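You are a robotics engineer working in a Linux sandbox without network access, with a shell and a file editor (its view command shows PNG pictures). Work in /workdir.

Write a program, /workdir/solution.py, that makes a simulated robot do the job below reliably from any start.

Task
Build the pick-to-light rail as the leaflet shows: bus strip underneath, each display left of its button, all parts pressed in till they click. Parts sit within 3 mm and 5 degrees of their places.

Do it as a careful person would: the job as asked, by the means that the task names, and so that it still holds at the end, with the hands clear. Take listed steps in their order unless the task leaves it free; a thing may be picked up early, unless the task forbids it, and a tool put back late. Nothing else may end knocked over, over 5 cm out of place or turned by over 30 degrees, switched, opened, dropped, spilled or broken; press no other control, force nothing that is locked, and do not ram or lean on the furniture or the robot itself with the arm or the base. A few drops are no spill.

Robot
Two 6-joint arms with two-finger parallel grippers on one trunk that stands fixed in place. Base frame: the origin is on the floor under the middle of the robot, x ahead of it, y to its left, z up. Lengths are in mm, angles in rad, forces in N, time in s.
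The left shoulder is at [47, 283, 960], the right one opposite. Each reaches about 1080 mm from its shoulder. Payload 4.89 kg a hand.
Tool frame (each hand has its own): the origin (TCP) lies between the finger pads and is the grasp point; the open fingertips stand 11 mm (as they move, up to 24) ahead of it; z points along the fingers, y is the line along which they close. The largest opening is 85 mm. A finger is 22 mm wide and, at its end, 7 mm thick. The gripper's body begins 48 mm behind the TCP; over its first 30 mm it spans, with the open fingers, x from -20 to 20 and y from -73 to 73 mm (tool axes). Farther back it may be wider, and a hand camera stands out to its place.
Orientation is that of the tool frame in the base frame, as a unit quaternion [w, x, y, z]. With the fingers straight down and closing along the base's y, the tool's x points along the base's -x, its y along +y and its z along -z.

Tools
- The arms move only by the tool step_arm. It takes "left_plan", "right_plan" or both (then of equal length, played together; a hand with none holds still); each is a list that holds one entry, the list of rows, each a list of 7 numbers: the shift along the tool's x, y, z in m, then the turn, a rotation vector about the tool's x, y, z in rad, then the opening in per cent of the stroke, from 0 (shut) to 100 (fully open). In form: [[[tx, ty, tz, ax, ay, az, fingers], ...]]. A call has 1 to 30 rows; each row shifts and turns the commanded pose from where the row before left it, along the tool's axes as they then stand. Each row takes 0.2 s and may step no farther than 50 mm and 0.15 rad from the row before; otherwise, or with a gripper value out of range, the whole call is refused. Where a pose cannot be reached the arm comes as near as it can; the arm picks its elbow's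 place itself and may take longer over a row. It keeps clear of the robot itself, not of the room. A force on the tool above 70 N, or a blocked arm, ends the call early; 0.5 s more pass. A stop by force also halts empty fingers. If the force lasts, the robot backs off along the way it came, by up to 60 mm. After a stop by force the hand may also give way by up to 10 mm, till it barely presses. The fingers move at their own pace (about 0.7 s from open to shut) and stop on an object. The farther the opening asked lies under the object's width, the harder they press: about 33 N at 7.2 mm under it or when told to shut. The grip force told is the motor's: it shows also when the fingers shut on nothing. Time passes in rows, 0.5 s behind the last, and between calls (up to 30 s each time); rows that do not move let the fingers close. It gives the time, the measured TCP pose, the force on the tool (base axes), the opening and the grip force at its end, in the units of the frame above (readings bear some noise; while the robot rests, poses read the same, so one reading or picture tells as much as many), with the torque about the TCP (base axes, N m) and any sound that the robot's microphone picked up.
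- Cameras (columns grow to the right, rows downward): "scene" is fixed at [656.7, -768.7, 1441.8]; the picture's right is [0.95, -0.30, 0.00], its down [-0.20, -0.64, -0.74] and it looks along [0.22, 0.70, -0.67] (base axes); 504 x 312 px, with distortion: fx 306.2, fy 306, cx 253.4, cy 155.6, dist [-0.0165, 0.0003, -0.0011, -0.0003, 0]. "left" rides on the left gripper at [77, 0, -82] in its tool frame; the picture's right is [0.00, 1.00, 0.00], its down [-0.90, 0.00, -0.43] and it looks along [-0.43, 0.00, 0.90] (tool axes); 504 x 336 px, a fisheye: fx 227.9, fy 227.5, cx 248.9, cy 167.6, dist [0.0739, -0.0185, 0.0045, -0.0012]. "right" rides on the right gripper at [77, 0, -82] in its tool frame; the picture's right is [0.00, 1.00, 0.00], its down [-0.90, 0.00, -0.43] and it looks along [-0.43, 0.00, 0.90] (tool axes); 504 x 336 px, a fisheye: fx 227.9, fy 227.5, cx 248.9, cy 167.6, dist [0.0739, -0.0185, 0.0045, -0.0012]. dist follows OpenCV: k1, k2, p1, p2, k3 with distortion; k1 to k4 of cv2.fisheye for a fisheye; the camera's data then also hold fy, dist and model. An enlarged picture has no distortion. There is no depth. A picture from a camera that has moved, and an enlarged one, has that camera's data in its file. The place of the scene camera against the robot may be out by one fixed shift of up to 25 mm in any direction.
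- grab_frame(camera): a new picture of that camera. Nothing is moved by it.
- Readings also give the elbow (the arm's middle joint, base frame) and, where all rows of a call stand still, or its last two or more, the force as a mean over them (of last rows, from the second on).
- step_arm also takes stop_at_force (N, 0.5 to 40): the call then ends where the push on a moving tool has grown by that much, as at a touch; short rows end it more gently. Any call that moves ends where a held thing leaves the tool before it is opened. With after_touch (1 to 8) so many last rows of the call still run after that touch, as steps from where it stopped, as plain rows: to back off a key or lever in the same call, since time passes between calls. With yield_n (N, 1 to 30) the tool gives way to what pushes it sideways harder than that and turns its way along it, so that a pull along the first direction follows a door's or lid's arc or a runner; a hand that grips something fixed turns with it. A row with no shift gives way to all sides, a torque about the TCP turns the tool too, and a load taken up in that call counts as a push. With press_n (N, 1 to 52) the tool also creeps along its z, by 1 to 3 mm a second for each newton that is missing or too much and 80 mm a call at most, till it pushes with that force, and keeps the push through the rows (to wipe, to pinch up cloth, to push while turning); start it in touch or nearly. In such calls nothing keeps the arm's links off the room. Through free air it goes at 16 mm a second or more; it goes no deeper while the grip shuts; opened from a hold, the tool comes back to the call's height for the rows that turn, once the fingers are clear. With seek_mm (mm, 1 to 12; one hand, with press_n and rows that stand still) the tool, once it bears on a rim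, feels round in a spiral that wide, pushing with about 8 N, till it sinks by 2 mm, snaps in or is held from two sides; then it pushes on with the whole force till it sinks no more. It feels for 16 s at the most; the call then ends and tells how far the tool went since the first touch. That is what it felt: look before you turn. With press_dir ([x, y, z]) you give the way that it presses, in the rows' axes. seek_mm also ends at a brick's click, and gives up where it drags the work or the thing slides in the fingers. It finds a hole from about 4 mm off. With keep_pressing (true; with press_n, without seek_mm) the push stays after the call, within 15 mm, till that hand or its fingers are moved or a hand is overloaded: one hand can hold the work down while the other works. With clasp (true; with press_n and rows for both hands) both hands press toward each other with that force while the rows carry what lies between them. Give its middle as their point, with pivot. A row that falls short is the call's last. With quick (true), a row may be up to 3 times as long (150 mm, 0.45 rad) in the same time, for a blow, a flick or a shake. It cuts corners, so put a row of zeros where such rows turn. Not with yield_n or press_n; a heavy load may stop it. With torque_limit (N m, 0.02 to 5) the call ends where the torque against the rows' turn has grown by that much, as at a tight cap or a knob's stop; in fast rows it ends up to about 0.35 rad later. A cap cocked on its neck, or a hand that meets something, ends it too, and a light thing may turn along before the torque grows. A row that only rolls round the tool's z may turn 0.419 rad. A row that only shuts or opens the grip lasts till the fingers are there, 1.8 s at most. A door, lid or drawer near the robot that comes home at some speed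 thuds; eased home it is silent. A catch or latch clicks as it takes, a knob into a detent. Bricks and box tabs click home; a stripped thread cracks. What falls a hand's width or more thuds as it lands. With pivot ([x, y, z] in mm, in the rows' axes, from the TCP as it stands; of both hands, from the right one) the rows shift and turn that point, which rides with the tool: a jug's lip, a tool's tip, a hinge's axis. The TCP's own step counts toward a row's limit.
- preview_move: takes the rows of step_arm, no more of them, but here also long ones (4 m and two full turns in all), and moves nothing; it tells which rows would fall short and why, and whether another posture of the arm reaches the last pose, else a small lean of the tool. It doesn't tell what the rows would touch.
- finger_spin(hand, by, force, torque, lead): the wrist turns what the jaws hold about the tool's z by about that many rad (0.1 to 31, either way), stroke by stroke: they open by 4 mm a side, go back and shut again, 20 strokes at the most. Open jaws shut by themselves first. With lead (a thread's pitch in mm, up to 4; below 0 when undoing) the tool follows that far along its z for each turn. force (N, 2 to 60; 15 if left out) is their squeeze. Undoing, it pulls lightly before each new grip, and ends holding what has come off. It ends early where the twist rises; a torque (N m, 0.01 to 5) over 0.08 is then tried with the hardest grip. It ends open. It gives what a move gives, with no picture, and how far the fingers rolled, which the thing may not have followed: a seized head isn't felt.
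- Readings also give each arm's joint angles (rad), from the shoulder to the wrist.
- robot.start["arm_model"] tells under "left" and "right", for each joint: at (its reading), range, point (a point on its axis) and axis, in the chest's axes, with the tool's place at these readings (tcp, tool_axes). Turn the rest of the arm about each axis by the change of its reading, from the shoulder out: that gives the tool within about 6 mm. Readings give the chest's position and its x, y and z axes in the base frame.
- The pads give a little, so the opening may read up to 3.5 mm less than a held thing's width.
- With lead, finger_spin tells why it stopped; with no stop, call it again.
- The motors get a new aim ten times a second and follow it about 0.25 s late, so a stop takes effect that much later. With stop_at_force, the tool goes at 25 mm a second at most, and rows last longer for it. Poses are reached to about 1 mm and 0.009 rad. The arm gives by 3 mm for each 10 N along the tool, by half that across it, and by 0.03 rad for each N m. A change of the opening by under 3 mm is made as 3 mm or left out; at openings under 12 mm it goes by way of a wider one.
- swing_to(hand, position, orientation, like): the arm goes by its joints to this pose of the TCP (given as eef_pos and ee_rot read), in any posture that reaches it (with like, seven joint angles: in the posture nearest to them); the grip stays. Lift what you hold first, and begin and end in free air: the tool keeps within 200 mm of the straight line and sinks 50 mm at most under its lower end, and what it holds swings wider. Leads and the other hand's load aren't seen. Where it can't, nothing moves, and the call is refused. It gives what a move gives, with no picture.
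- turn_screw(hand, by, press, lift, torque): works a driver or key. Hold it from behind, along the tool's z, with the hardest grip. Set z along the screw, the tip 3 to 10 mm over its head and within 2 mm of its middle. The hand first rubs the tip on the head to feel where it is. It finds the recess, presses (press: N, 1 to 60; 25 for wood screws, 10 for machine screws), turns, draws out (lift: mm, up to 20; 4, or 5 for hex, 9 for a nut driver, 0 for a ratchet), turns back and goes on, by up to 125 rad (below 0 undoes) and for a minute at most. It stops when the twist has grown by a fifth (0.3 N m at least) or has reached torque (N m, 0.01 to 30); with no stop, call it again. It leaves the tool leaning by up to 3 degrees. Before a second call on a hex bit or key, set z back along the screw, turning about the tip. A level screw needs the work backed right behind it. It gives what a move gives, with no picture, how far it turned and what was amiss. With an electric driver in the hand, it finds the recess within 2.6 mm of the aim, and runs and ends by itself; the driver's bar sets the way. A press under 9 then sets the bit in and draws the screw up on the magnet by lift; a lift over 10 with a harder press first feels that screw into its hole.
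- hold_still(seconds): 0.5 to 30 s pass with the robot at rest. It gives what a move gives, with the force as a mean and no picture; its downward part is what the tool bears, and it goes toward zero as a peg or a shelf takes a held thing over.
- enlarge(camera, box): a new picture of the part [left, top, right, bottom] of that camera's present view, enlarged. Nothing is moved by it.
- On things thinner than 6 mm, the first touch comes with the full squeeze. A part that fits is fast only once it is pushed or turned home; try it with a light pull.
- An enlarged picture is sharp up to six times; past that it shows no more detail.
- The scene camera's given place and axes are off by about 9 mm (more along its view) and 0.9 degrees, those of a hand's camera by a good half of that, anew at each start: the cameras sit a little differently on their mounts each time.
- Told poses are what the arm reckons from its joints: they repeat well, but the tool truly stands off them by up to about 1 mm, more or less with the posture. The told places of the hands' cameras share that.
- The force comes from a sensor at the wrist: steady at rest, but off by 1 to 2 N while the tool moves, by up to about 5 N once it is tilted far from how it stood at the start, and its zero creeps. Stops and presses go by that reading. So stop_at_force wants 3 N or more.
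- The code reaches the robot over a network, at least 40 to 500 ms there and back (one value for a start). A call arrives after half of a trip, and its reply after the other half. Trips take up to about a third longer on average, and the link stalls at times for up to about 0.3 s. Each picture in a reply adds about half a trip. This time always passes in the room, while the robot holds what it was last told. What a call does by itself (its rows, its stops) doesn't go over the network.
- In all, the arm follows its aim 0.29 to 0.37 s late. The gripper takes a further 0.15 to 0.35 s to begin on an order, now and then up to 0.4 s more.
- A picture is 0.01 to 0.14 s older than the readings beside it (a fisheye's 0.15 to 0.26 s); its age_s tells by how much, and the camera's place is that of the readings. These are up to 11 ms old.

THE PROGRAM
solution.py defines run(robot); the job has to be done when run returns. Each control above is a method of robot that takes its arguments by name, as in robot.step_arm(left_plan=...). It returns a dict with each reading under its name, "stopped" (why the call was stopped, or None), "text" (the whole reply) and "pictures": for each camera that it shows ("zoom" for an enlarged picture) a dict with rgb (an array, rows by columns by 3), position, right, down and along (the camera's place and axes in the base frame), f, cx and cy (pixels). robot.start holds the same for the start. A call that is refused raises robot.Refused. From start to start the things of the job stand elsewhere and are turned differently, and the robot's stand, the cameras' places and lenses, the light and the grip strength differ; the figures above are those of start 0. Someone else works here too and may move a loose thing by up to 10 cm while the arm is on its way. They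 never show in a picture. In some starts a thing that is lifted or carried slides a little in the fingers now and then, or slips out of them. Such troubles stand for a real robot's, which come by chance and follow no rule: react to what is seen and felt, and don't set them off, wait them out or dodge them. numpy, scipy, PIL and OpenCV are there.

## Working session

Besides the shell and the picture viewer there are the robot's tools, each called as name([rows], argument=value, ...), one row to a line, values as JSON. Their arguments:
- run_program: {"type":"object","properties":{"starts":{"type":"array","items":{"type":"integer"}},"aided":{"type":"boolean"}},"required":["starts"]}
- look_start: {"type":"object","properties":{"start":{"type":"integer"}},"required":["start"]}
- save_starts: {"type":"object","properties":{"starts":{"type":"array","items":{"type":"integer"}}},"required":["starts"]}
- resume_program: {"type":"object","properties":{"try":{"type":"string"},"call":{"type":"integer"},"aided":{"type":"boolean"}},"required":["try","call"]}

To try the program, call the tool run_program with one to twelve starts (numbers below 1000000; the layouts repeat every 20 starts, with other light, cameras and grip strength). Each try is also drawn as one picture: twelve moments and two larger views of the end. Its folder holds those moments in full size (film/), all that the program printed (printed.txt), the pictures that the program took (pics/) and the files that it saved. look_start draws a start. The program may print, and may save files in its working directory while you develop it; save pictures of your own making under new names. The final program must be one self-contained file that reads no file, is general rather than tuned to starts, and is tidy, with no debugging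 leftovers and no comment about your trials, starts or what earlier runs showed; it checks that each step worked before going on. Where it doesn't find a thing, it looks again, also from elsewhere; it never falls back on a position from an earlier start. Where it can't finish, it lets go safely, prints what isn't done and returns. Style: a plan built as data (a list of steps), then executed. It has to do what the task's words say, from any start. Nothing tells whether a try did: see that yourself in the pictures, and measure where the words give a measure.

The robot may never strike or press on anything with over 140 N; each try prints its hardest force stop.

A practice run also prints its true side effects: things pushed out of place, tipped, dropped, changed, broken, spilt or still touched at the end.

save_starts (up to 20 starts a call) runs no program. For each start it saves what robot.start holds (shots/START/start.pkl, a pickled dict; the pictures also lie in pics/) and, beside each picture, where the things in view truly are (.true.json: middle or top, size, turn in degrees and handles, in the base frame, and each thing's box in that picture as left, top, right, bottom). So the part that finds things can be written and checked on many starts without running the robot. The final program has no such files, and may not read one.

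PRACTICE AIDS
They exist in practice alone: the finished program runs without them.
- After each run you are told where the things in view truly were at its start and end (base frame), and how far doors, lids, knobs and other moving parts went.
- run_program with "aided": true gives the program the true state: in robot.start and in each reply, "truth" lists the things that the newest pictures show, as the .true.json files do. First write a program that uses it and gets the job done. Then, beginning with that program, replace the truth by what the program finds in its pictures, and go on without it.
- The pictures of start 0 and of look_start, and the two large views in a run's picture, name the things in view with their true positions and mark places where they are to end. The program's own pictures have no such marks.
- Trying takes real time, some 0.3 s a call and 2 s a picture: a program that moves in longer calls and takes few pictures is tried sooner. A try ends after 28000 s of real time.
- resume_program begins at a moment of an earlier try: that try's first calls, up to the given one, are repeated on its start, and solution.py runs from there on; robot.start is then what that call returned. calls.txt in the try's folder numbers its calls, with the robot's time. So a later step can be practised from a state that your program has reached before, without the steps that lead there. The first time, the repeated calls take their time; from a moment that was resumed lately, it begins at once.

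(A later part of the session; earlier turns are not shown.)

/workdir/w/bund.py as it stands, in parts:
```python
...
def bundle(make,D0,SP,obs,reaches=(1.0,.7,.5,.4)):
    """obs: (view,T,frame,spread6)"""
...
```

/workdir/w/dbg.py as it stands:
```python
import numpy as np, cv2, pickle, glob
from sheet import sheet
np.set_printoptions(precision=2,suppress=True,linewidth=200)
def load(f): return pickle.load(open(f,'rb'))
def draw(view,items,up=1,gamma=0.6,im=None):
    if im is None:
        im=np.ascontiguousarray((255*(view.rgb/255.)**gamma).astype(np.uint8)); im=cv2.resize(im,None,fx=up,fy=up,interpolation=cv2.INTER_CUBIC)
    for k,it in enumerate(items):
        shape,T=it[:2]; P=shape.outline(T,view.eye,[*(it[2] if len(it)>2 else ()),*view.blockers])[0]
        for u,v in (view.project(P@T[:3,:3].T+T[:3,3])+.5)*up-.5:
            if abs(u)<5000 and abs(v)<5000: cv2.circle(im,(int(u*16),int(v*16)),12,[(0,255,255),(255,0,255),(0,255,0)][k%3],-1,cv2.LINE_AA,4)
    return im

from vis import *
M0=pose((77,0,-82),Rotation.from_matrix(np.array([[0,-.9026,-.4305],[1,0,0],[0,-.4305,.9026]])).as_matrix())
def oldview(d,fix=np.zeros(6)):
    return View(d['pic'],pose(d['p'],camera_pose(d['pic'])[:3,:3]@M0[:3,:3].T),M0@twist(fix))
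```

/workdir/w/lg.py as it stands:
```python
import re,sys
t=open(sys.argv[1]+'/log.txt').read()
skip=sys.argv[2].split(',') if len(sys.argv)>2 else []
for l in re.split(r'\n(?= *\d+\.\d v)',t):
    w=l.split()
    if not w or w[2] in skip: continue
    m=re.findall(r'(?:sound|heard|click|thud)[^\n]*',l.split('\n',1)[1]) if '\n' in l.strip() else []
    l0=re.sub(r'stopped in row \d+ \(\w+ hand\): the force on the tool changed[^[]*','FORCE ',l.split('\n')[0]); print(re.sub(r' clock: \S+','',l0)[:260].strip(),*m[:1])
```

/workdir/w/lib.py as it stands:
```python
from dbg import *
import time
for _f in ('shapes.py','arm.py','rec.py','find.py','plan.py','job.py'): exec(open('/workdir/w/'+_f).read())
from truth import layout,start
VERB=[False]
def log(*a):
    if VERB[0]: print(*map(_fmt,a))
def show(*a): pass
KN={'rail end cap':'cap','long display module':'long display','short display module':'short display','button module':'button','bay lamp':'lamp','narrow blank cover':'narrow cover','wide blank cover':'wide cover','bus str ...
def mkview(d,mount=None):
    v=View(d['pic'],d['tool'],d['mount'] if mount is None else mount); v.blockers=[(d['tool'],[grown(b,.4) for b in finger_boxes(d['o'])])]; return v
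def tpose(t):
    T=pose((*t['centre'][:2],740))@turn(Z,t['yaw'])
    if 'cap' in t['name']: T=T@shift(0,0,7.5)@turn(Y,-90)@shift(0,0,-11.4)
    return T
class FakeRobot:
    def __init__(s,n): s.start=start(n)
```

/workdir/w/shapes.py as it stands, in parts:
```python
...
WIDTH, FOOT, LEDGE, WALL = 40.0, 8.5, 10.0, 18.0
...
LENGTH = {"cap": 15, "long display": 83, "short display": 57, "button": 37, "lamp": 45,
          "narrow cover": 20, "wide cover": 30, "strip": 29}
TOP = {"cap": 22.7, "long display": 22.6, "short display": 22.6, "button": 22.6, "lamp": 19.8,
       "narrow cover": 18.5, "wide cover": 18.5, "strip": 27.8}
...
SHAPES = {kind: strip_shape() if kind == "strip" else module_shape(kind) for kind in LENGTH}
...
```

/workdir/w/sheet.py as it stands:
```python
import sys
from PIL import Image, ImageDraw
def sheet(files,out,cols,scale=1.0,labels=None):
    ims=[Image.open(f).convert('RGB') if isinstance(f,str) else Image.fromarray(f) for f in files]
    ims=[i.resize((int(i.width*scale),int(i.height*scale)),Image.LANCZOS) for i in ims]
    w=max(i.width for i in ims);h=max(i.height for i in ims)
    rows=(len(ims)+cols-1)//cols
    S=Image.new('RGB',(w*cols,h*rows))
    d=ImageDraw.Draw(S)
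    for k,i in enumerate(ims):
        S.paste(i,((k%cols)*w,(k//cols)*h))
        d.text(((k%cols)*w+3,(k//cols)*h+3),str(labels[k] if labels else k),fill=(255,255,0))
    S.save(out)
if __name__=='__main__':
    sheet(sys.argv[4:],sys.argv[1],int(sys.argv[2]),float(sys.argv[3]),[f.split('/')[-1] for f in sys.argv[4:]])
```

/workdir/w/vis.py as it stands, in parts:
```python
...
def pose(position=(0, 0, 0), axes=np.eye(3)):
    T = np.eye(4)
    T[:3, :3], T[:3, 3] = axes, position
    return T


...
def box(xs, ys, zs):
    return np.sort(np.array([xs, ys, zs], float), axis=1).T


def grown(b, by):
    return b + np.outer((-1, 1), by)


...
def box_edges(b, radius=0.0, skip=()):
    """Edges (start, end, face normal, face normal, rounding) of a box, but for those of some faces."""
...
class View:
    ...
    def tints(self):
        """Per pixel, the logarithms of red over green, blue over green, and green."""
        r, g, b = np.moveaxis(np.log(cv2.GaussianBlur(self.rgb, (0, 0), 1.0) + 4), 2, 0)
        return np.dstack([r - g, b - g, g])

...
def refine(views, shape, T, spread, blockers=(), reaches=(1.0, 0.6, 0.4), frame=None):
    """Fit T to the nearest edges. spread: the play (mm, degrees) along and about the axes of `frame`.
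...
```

View /workdir/runs/017_start0/film.png

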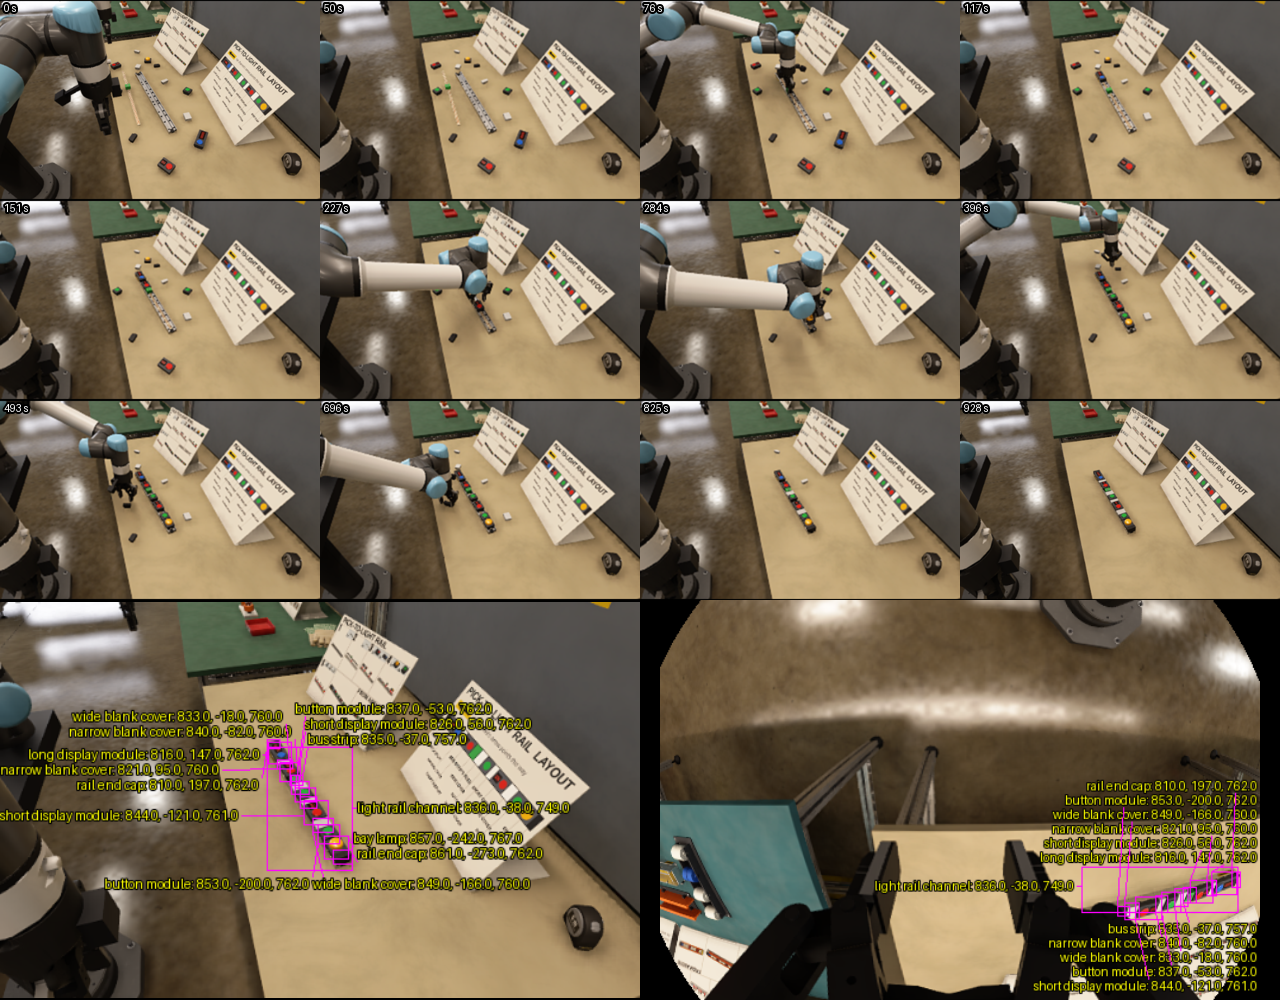

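```bash
cd /workdir && for s in 2 7 11; do echo == $s; python w/lg.py runs/017_start$s found,travel,reply,pressing,gripped,rail,move | awk '$3=="SETBACK" || $3=="touch" || $3=="press" || $3=="push" || $3=="pushed" || $3=="set" || ($3=="in") || $3=="pick"' | cut -c1-130 | python -c "
import sys,re
for l in sys.stdin:
    w=l.split(); n=[float(x) for x in re.findall(r'-?\d+\.\d\d',l)]
    if w[2]=='pick' and n[0]>0.7 and max(map(abs,n[2:5]))<2.5: continue
    if w[2]=='in' and n[0]>0.7 and max(map(abs,n[2:]))<2: continue
    if w[2]=='touch' and n[2]<6.5 and max(map(abs,n[:2]))<1: continue
    if w[2]=='press' and w[3]=='25' and w[4]=='1': continue
    print(l,end='')
"; done; cd w; R=../runs/017_start; python sheet.py a.png 4 1 ${R}0/o0{44,50,75,76,94,95}.jpg ${R}0/o1{09,22}.jpg
```

```text
== 2
72.8 v016 press 10 0 [-0.30 0.60 1.10] [0.33 0.33 0.27 0.21 -0.03 0.13]
143.0 v027 in hand short display 0.33 0.90 [-0.15 -0.03 6.14 0.13 -2.04 -0.15]
194.7 v034 pick button right 0.06 -1.36 [1.55 -4.70 -0.02 0.00 -0.00 0.67]
194.7 v034 SETBACK fit the button in place 7 from the arrow the button is no longer where it was
277.4 v052 in hand button 0.61 0.85 [-0.82 0.06 0.10 0.24 1.31 -0.33]
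309.0 v056 in hand cap 0.53 0.92 [-1.01 -0.16 0.24 -0.09 1.10 0.01]
312.7 v056 set down False [0.01 -0.55 -1.95 -0.15 0.24 -0.08]
333.9 v057 SETBACK fit the cap in place 1 from the arrow the arm was stopped on its way: stopped in row 8 (left hand): the held th
419.8 v075 in hand cap 0.66 0.82 [-0.23 0.02 -0.44 -0.08 5.13 0.09]
423.7 v075 set down True [0.93 -0.08 1.14 -0.09 0.22 -0.02]
443.7 v077 in hand cap 0.78 0.82 [-1.75 -0.25 5.01 -0.07 5.29 0.16]
447.9 v077 set down True [-0.10 0.26 -0.23 -0.06 -0.17 -0.03]
453.5 v078 pick cap right 0.89 0.88 [3.01 0.03 -0.81 0.01 -0.07 -0.07]
489.1 v083 in hand wide cover 0.19 0.88 [0.06 0.16 3.36 -0.01 -2.78 0.01]
524.0 v088 touch True [0.21 -1.07 7.22 -0.16 -0.01 0.27]
547.6 v092 touch True [0.11 -0.19 12.80 -0.21 -0.32 -0.36]
551.6 v092 press 25 0 [2.10 -0.80 3.90] [0.36 1.30 12.00 0.12 -0.65 0.13]
564.8 v093 push touch 1.99
568.7 v093 pushed 1 0.99
595.7 v097 touch True [0.29 -0.24 12.12 -0.09 0.10 -0.22]
599.6 v097 press 25 0 [2.20 1.70 2.50] [0.08 0.96 9.92 0.98 -0.78 -0.06]
613.0 v098 push touch 2.20
617.0 v098 pushed 1 1.00
== 7
74.4 v016 press 10 0 [1.10 -0.30 2.30] [-0.71 0.02 0.16 -0.11 0.28 0.32]
163.2 v030 pick lamp left 0.20 -1.23 [3.22 -3.22 0.05 -0.01 -0.00 0.10]
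163.2 v030 SETBACK fit the lamp in place 12 from the arrow the lamp is no longer where it was
209.3 v043 pick lamp left 0.65 0.61 [-1.55 0.06 -0.95 -0.00 -0.07 -0.13]
316.9 v056 in hand cap 0.61 0.83 [-4.33 -0.16 6.96 -0.20 9.41 0.20]
321.8 v056 set down False [-0.02 -0.02 -2.31 -0.10 0.18 -0.20]
331.2 v057 pick cap left 0.36 -1.46 [6.37 -3.38 0.09 0.01 -0.01 -1.02]
331.2 v057 SETBACK fit the cap in place 1 from the arrow the cap is no longer where it was
379.6 v071 in hand cap 0.27 0.79 [-6.47 -0.42 10.00 0.19 13.91 -0.07]
385.1 v071 set down False [-0.15 -0.14 -3.32 -0.12 0.07 0.16]
397.4 v072 pick cap left 0.62 0.65 [6.23 0.59 -0.38 0.00 0.05 1.22]
435.4 v077 in hand cap 0.54 0.92 [-0.66 -0.00 3.43 0.10 18.00 -0.11]
441.2 v077 set down False [-0.72 -0.34 -2.53 0.01 0.11 0.08]
450.7 v078 pick cap left 0.90 0.89 [5.34 -0.61 -0.76 0.01 -0.11 0.07]
459.7 v079 in hand cap 0.77 0.85 [0.91 -0.30 -1.40 -0.08 -2.15 -0.15]
485.8 v083 in hand wide cover 0.76 0.80 [0.09 -0.19 -0.62 -0.08 2.49 0.08]
490.1 v084 touch True [0.06 0.03 7.49 0.11 -0.10 0.13]
514.6 v088 touch True [-0.29 0.15 13.60 -0.31 0.40 -0.12]
537.6 v091 set down True [0.23 -0.12 0.12 -0.24 -0.11 -0.15]
558.5 v094 touch True [-0.04 -0.64 12.70 0.23 -0.19 0.07]
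570.2 v096 SETBACK fit the narrow cover in place 8 from the arrow the narrow cover is no longer where it was
610.4 v109 SETBACK fit the narrow cover in place 8 from the arrow the narrow cover is no longer where it was
650.5 v122 SETBACK fit the narrow cover in place 8 from the arrow the narrow cover is no longer where it was
691.0 v135 SETBACK fit the narrow cover in place 8 from the arrow the narrow cover is no longer where it was
731.2 v148 SETBACK fit the narrow cover in place 8 from the arrow the narrow cover is no longer where it was
== 11
71.0 v016 press 10 0 [0.30 0.80 0.80] [0.17 -0.02 0.34 0.10 -0.00 0.08]
95.1 v019 set down True [-0.23 -0.50 -0.01 0.10 -0.12 -0.12]
297.9 v045 set down True [-0.37 -0.84 -0.04 0.19 0.10 0.04]
313.9 v047 in hand cap 0.55 0.86 [-4.26 0.12 7.27 0.01 9.13 -0.08]
318.9 v047 set down False [0.83 -0.54 -2.69 0.15 -0.36 0.04]
324.8 v048 pick cap left 0.62 0.65 [5.74 2.57 -0.06 -0.00 0.06 0.71]
362.9 v053 in hand cap 0.54 0.92 [-0.52 -0.00 3.40 0.04 17.99 -0.05]
369.1 v053 set down False [0.16 0.70 -2.79 -0.16 0.12 -0.18]
381.9 v054 pick cap right 0.88 0.89 [5.97 0.38 -0.44 -0.00 -0.13 -0.18]
480.1 v067 set down True [-0.09 0.11 0.82 -0.08 -0.30 -0.13]
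500.5 v070 touch True [0.22 0.25 11.83 -0.18 0.07 0.02]
504.7 v070 press 25 0 [2.30 -1.40 3.20] [0.43 1.07 10.83 0.40 -0.65 0.02]
518.1 v071 push touch 1.82
522.2 v071 pushed 1 0.62
547.9 v075 touch True [0.42 -0.52 12.77 -0.28 0.07 -0.11]
552.2 v075 press 25 0 [2.70 2.10 2.00] [-0.08 0.22 10.17 1.58 1.13 -0.20]
566.2 v076 push touch 2.38
570.3 v076 pushed 1 1.28
```

View /workdir/w/a.png

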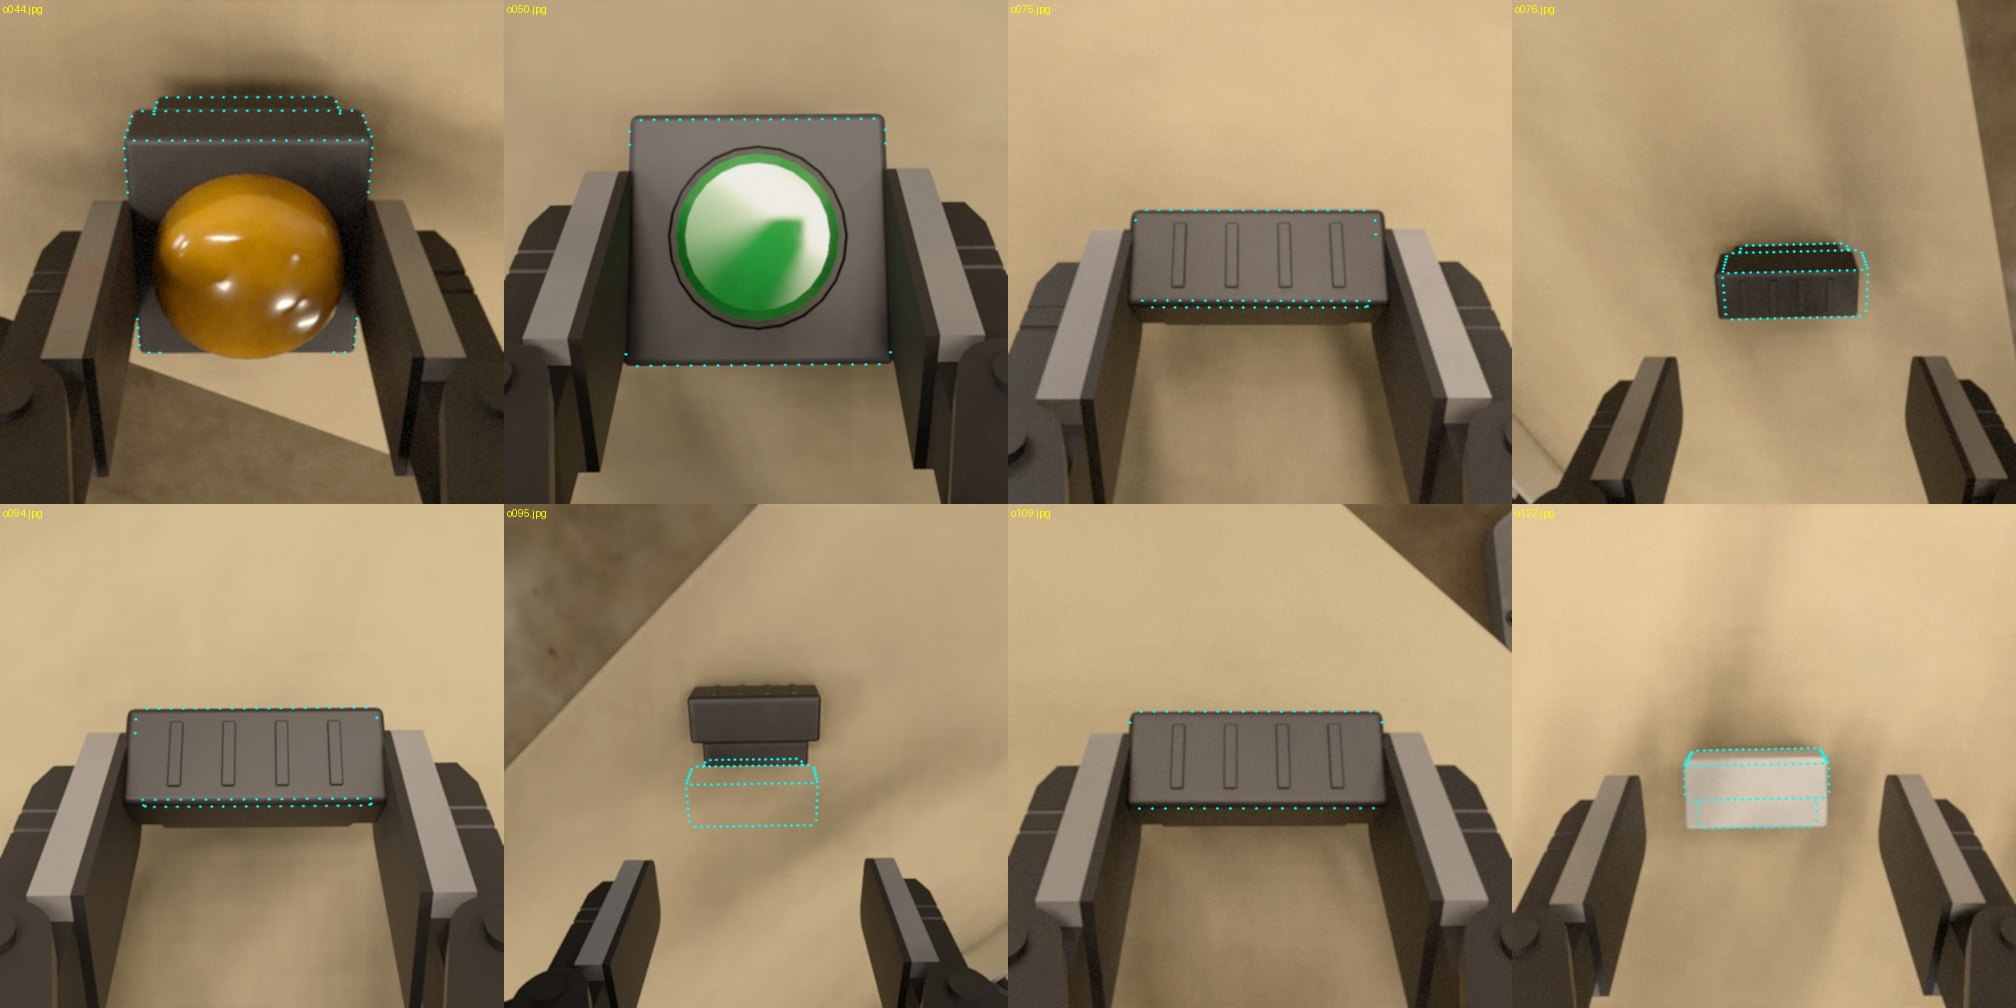

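```bash
cd /workdir/w && cat > data.py <<'E'
from lib import *
def records(runs,tag):
    for R in sorted(sum([glob.glob('../runs/'+r) for r in runs],[])):
        for f in sorted(glob.glob(R+f'/k*{tag}.pkl')):
            k=load(f); d=load(R+f"/v{k['n']:03d}.pkl"); v=mkview(d); v.n=k['n']; k['run']=R.split('/')[-1]; k['d']=d
            yield v,k
_t={}
def tint(run,side):
    if (run,side) not in _t:
        D=[load(f'../runs/{run}/v{i:03d}.pkl') for i in range(14)]
        _t[run,side]=np.median([mkview(d).tints()[::8,::8] for d in D if d['side']==side and d['tag']!='calibrate'],axis=(0,1,2))[:2]
    return _t[run,side]
E
cat > t.py <<'E'
from bund import *
from data import records
import sys
def make(d):
    L,W,H,F,fw,ins,r=[d[k] for k in 'L W H F fw ins r'.split()]
    head=box((-L/2,L/2),(-W/2,W/2),(F,H)); foot=box((ins-L/2,L/2-ins),(-fw/2,fw/2),(0,F))
    return [grown(head,-.25),grown(foot,-.25)]+SHAPES[kind].boxes[2:],box_edges(head,r)+box_edges(foot,r,skip=[Z])
P=list(records(['017*'],'pick')); H=list(records(['017*'],'hand'))
for kind in sys.argv[1:]:
    obs=[]; S=SHAPES[kind]; c=pose(S.boxes[0].mean(0))
    for v,k in P:
        if k['kind']==kind and refine([v],S,k['T'],[.1]*6)[1]>.65: obs.append((v,k['T'],pose((k['T']@c)[:3,3]),[1,1,.5,.2,.2,.5]))
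    for v,k in H:
        if k['kind']==kind and refine([v],S,k['T0'],[1,.5,1,.7,.4,.7],frame=k['T0']@c)[1]>.5: obs.append((v,k['T0'],pose((k['T0']@c)[:3,3]),[.5,.5,.5,.3,.3,.3]))
    print(kind,len(obs))
    S,Ts,x=bundle(make,dict(L=LENGTH[kind],W=40,H=TOP[kind],F=FOOT,fw=33.2,ins=1.2,r=.7),dict(r=.3),obs,reaches=(1.2,1,.6))
    print(x.mean(0),x.std(0))
    if kind=='cap': sheet([draw(o[0],[(S,T)]) for o,T in list(zip(obs,Ts))[::3][:16]],'a.png',4)
E
for k in cap "narrow cover" "wide cover" button lamp "short display" "long display"; do python t.py "$k" > "o_$k.txt" 2>&1 & done; wait; for f in o_*.txt; do sed -n '1p;4,5p' "$f"; done; rm o_*.txt; nproc
```

```text
button 18
0.158 {'L': 37.03, 'W': 39.94, 'H': 22.87, 'F': 7.81, 'fw': 33.13, 'ins': 1.05, 'r': 0.89}
[-0.04  0.04 -0.01  0.02 -0.    0.02] [0.06 0.23 0.13 0.09 0.03 0.04]
cap 41
0.166 {'L': 14.76, 'W': 39.99, 'H': 22.84, 'F': 8.1, 'fw': 33.16, 'ins': 0.94, 'r': 0.77}
[-0.   -0.   -0.03  0.03 -0.    0.01] [0.11 0.16 0.18 0.08 0.07 0.05]
lamp 9
0.132 {'L': 45.04, 'W': 39.91, 'H': 20.07, 'F': 8.02, 'fw': 33.17, 'ins': 1.19, 'r': 0.8}
[ 0.03  0.06 -0.   -0.   -0.01  0.02] [0.05 0.15 0.13 0.02 0.02 0.11]
long display 10
0.093 {'L': 83.11, 'W': 39.95, 'H': 22.63, 'F': 7.74, 'fw': 33.08, 'ins': 0.9, 'r': 0.73}
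[ 0.03 -0.06 -0.    0.    0.01  0.03] [0.07 0.07 0.14 0.05 0.03 0.06]
narrow cover 23
0.247 {'L': 20.33, 'W': 39.93, 'H': 17.94, 'F': 8.86, 'fw': 33.0, 'ins': 1.32, 'r': 0.25}
[ 0.    0.06  0.07  0.01 -0.04 -0.01] [0.13 0.16 0.22 0.06 0.08 0.06]
short display 15
0.122 {'L': 56.87, 'W': 39.86, 'H': 23.01, 'F': 7.89, 'fw': 33.06, 'ins': 1.09, 'r': 0.76}
[-0.03  0.05 -0.01 -0.   -0.01 -0.01] [0.08 0.17 0.13 0.1  0.04 0.1 ]
2
```

View /workdir/w/a.png

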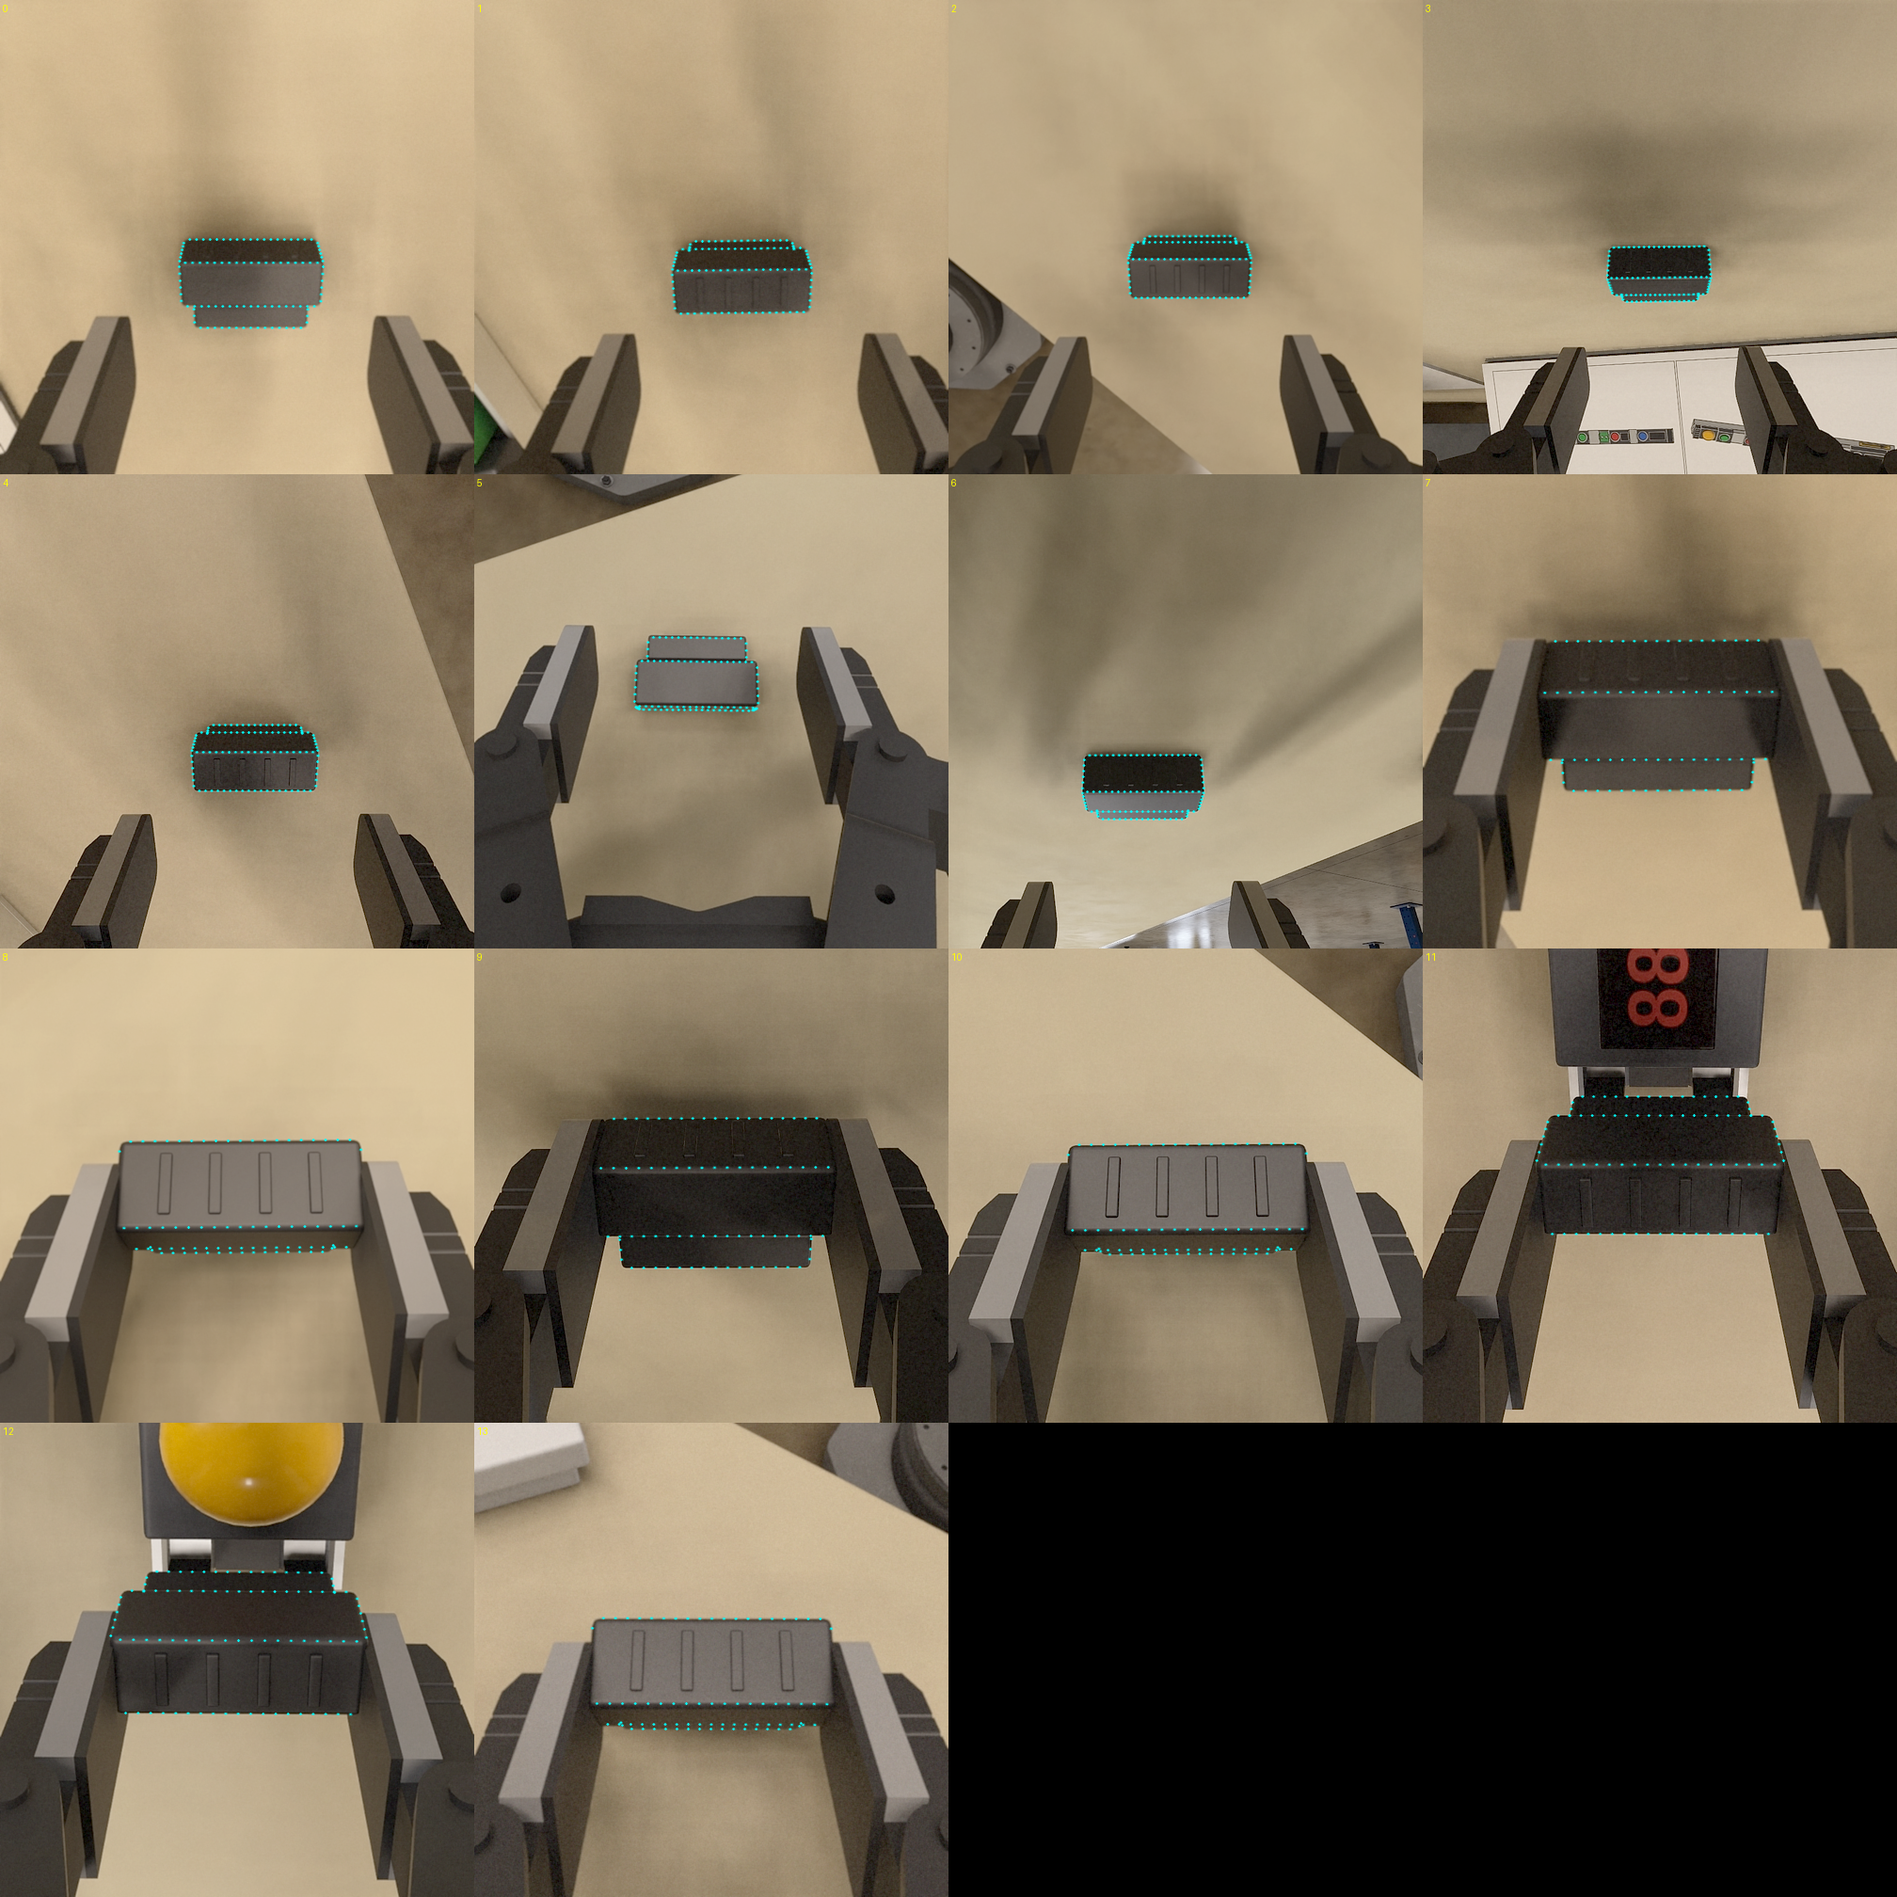

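```bash
cd /workdir/w && sed -i "s/if k\['kind'\]==kind and refine(\[v\],S,k\['T'\]/if k['kind']==kind and k['T'][2,2]>.9 and refine([v],S,k['T']/; s/F=FOOT,fw=33.2,ins=1.2,r=.7),dict(r=.3)/F=8,fw=33.1,ins=1,r=.8),dict(r=.02,F=.3)/; s/if kind=='cap'/if kind=='narrow cover'/; s/\[::3\]\[:16\]/[::2][:8]/" t.py; (python t.py "narrow cover" & python t.py "wide cover" > o1.txt; wait; cat o1.txt); grep -h "found" ../runs/017_start7/log.txt | awk '{print $1,$4,$5,$6,$7,$8,$9,$10,$11}' | grep cover | head -12; grep -h found ../runs/017_start0/log.txt | grep narrow; grep "move narrow\|pick narrow" ../runs/017_start7/log.txt | head -8
```

```text
narrow cover 23
0.29 {'L': 20.52, 'W': 39.97, 'H': 18.19, 'F': 8.66, 'fw': 33.22, 'ins': 1.28, 'r': 0.8}
0.277 {'L': 20.58, 'W': 39.99, 'H': 18.1, 'F': 8.67, 'fw': 33.17, 'ins': 1.26, 'r': 0.8}
0.263 {'L': 20.61, 'W': 40.01, 'H': 18.04, 'F': 8.66, 'fw': 33.14, 'ins': 1.24, 'r': 0.8}
[-0.01  0.06  0.07  0.01 -0.03 -0.01] [0.13 0.16 0.26 0.06 0.06 0.06]
wide cover 15
0.284 {'L': 30.53, 'W': 39.88, 'H': 18.25, 'F': 8.7, 'fw': 33.17, 'ins': 1.28, 'r': 0.8}
0.284 {'L': 30.57, 'W': 39.89, 'H': 18.2, 'F': 8.75, 'fw': 33.17, 'ins': 1.28, 'r': 0.8}
0.27 {'L': 30.58, 'W': 39.92, 'H': 18.16, 'F': 8.74, 'fw': 33.16, 'ins': 1.27, 'r': 0.8}
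[ 0.02  0.03  0.08  0.04 -0.02 -0.02] [0.11 0.13 0.23 0.1  0.05 0.09]
27.9 wide cover 0.79 <630.7 -159.0 740.0|51.1 -0.0 0.0>
27.9 wide cover 0.66 <895.7 448.2 740.0|-4.1 0.0 0.0>
27.9 narrow cover 0.93 <967.7 108.3 740.0|78.1 0.0 -0.0>
27.9 narrow cover 0.69 <952.6 28.4 740.0|-6.3 0.0 0.0>
187.5 wide cover 0.80 <630.9 -158.8 740.0|51.6 -0.0 0.0>
187.5 wide cover 0.59 <895.6 448.1 740.0|175.5 -0.0 -0.0>
187.5 narrow cover 0.64 <952.3 28.4 740.0|171.7 -0.0 0.0>
187.5 narrow cover 0.91 <967.4 108.3 740.0|78.2 0.0 -0.0>
354.9 wide cover 0.63 <629.4 -159.1 740.0|52.1 0.0 0.0>
354.9 wide cover 0.64 <895.7 448.2 740.0|-4.1 0.0 0.0>
354.9 narrow cover 0.93 <967.4 108.6 740.0|78.3 0.0 -0.0>
354.9 narrow cover 0.74 <952.3 28.6 740.0|172.9 0.0 0.0>
  30.2 v013 found narrow cover 0.46 <946.7 76.2 740.0|108.3 0.0 0.0>
  30.2 v013 found narrow cover 0.62 <870.4 467.6 740.0|43.8 0.0 -0.0>
 181.6 v038 found narrow cover 0.40 <947.1 76.0 740.0|109.8 0.0 -0.0>
 181.6 v038 found narrow cover 0.62 <870.4 467.4 740.0|43.4 0.0 -0.0>
 427.2 v071 found narrow cover 0.62 <870.5 467.3 740.0|43.8 0.0 0.0>
 427.2 v071 found narrow cover 0.50 <946.9 76.4 740.0|108.8 0.0 0.0>
 535.1 v088 found narrow cover 0.50 <946.9 76.3 740.0|108.3 0.0 0.0>
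 535.1 v088 found narrow cover 0.60 <870.6 467.4 740.0|43.9 0.0 -0.0>
 642.5 v107 found narrow cover 0.37 <943.8 83.7 750.0|108.1 -90.0 0.0>
 642.5 v107 found narrow cover 0.62 <870.6 467.1 740.0|43.5 0.0 -0.0>
 811.6 v134 found narrow cover 0.49 <946.8 76.3 740.0|108.3 0.0 0.0>
 811.6 v134 found narrow cover 0.62 <870.5 467.2 740.0|43.9 0.0 -0.0>
 521.6 v089 move narrow cover 2 left False 34 <961.3 109.9 775.9|-11.7 -20.0 0.0> <656.0 -112.0 740.0|78.3 0.0 -0.0>
 525.6 v090 pick narrow cover left 0.85 0.55 [-0.35 -0.73 0.44 -0.05 -0.01 0.82]
 540.8 v091 move narrow cover 2 left True 54 <656.0 -112.0 773.1|78.3 0.0 0.0> <808.1 398.9 750.0|94.3 0.0 0.0>
 544.7 v092 pick narrow cover left 0.86 0.86 [0.48 0.63 -0.36 -0.01 -0.09 -0.16]
 565.6 v095 move narrow cover 7 left True 54 <946.6 29.3 774.6|-7.1 -20.0 -0.0> <820.4 223.0 750.0|94.5 0.0 0.0>
 570.2 v096 pick narrow cover left 0.75 -0.08 [-0.88 0.39 0.13 0.01 0.07 0.51]
 595.4 v108 move narrow cover 7 left True 54 <946.8 29.1 774.6|-6.4 -20.0 -0.0> <820.8 223.0 750.0|-85.6 0.0 -0.0>
 610.4 v109 pick narrow cover left 0.78 0.29 [0.85 -0.10 0.17 0.00 -0.07 -0.15]
```

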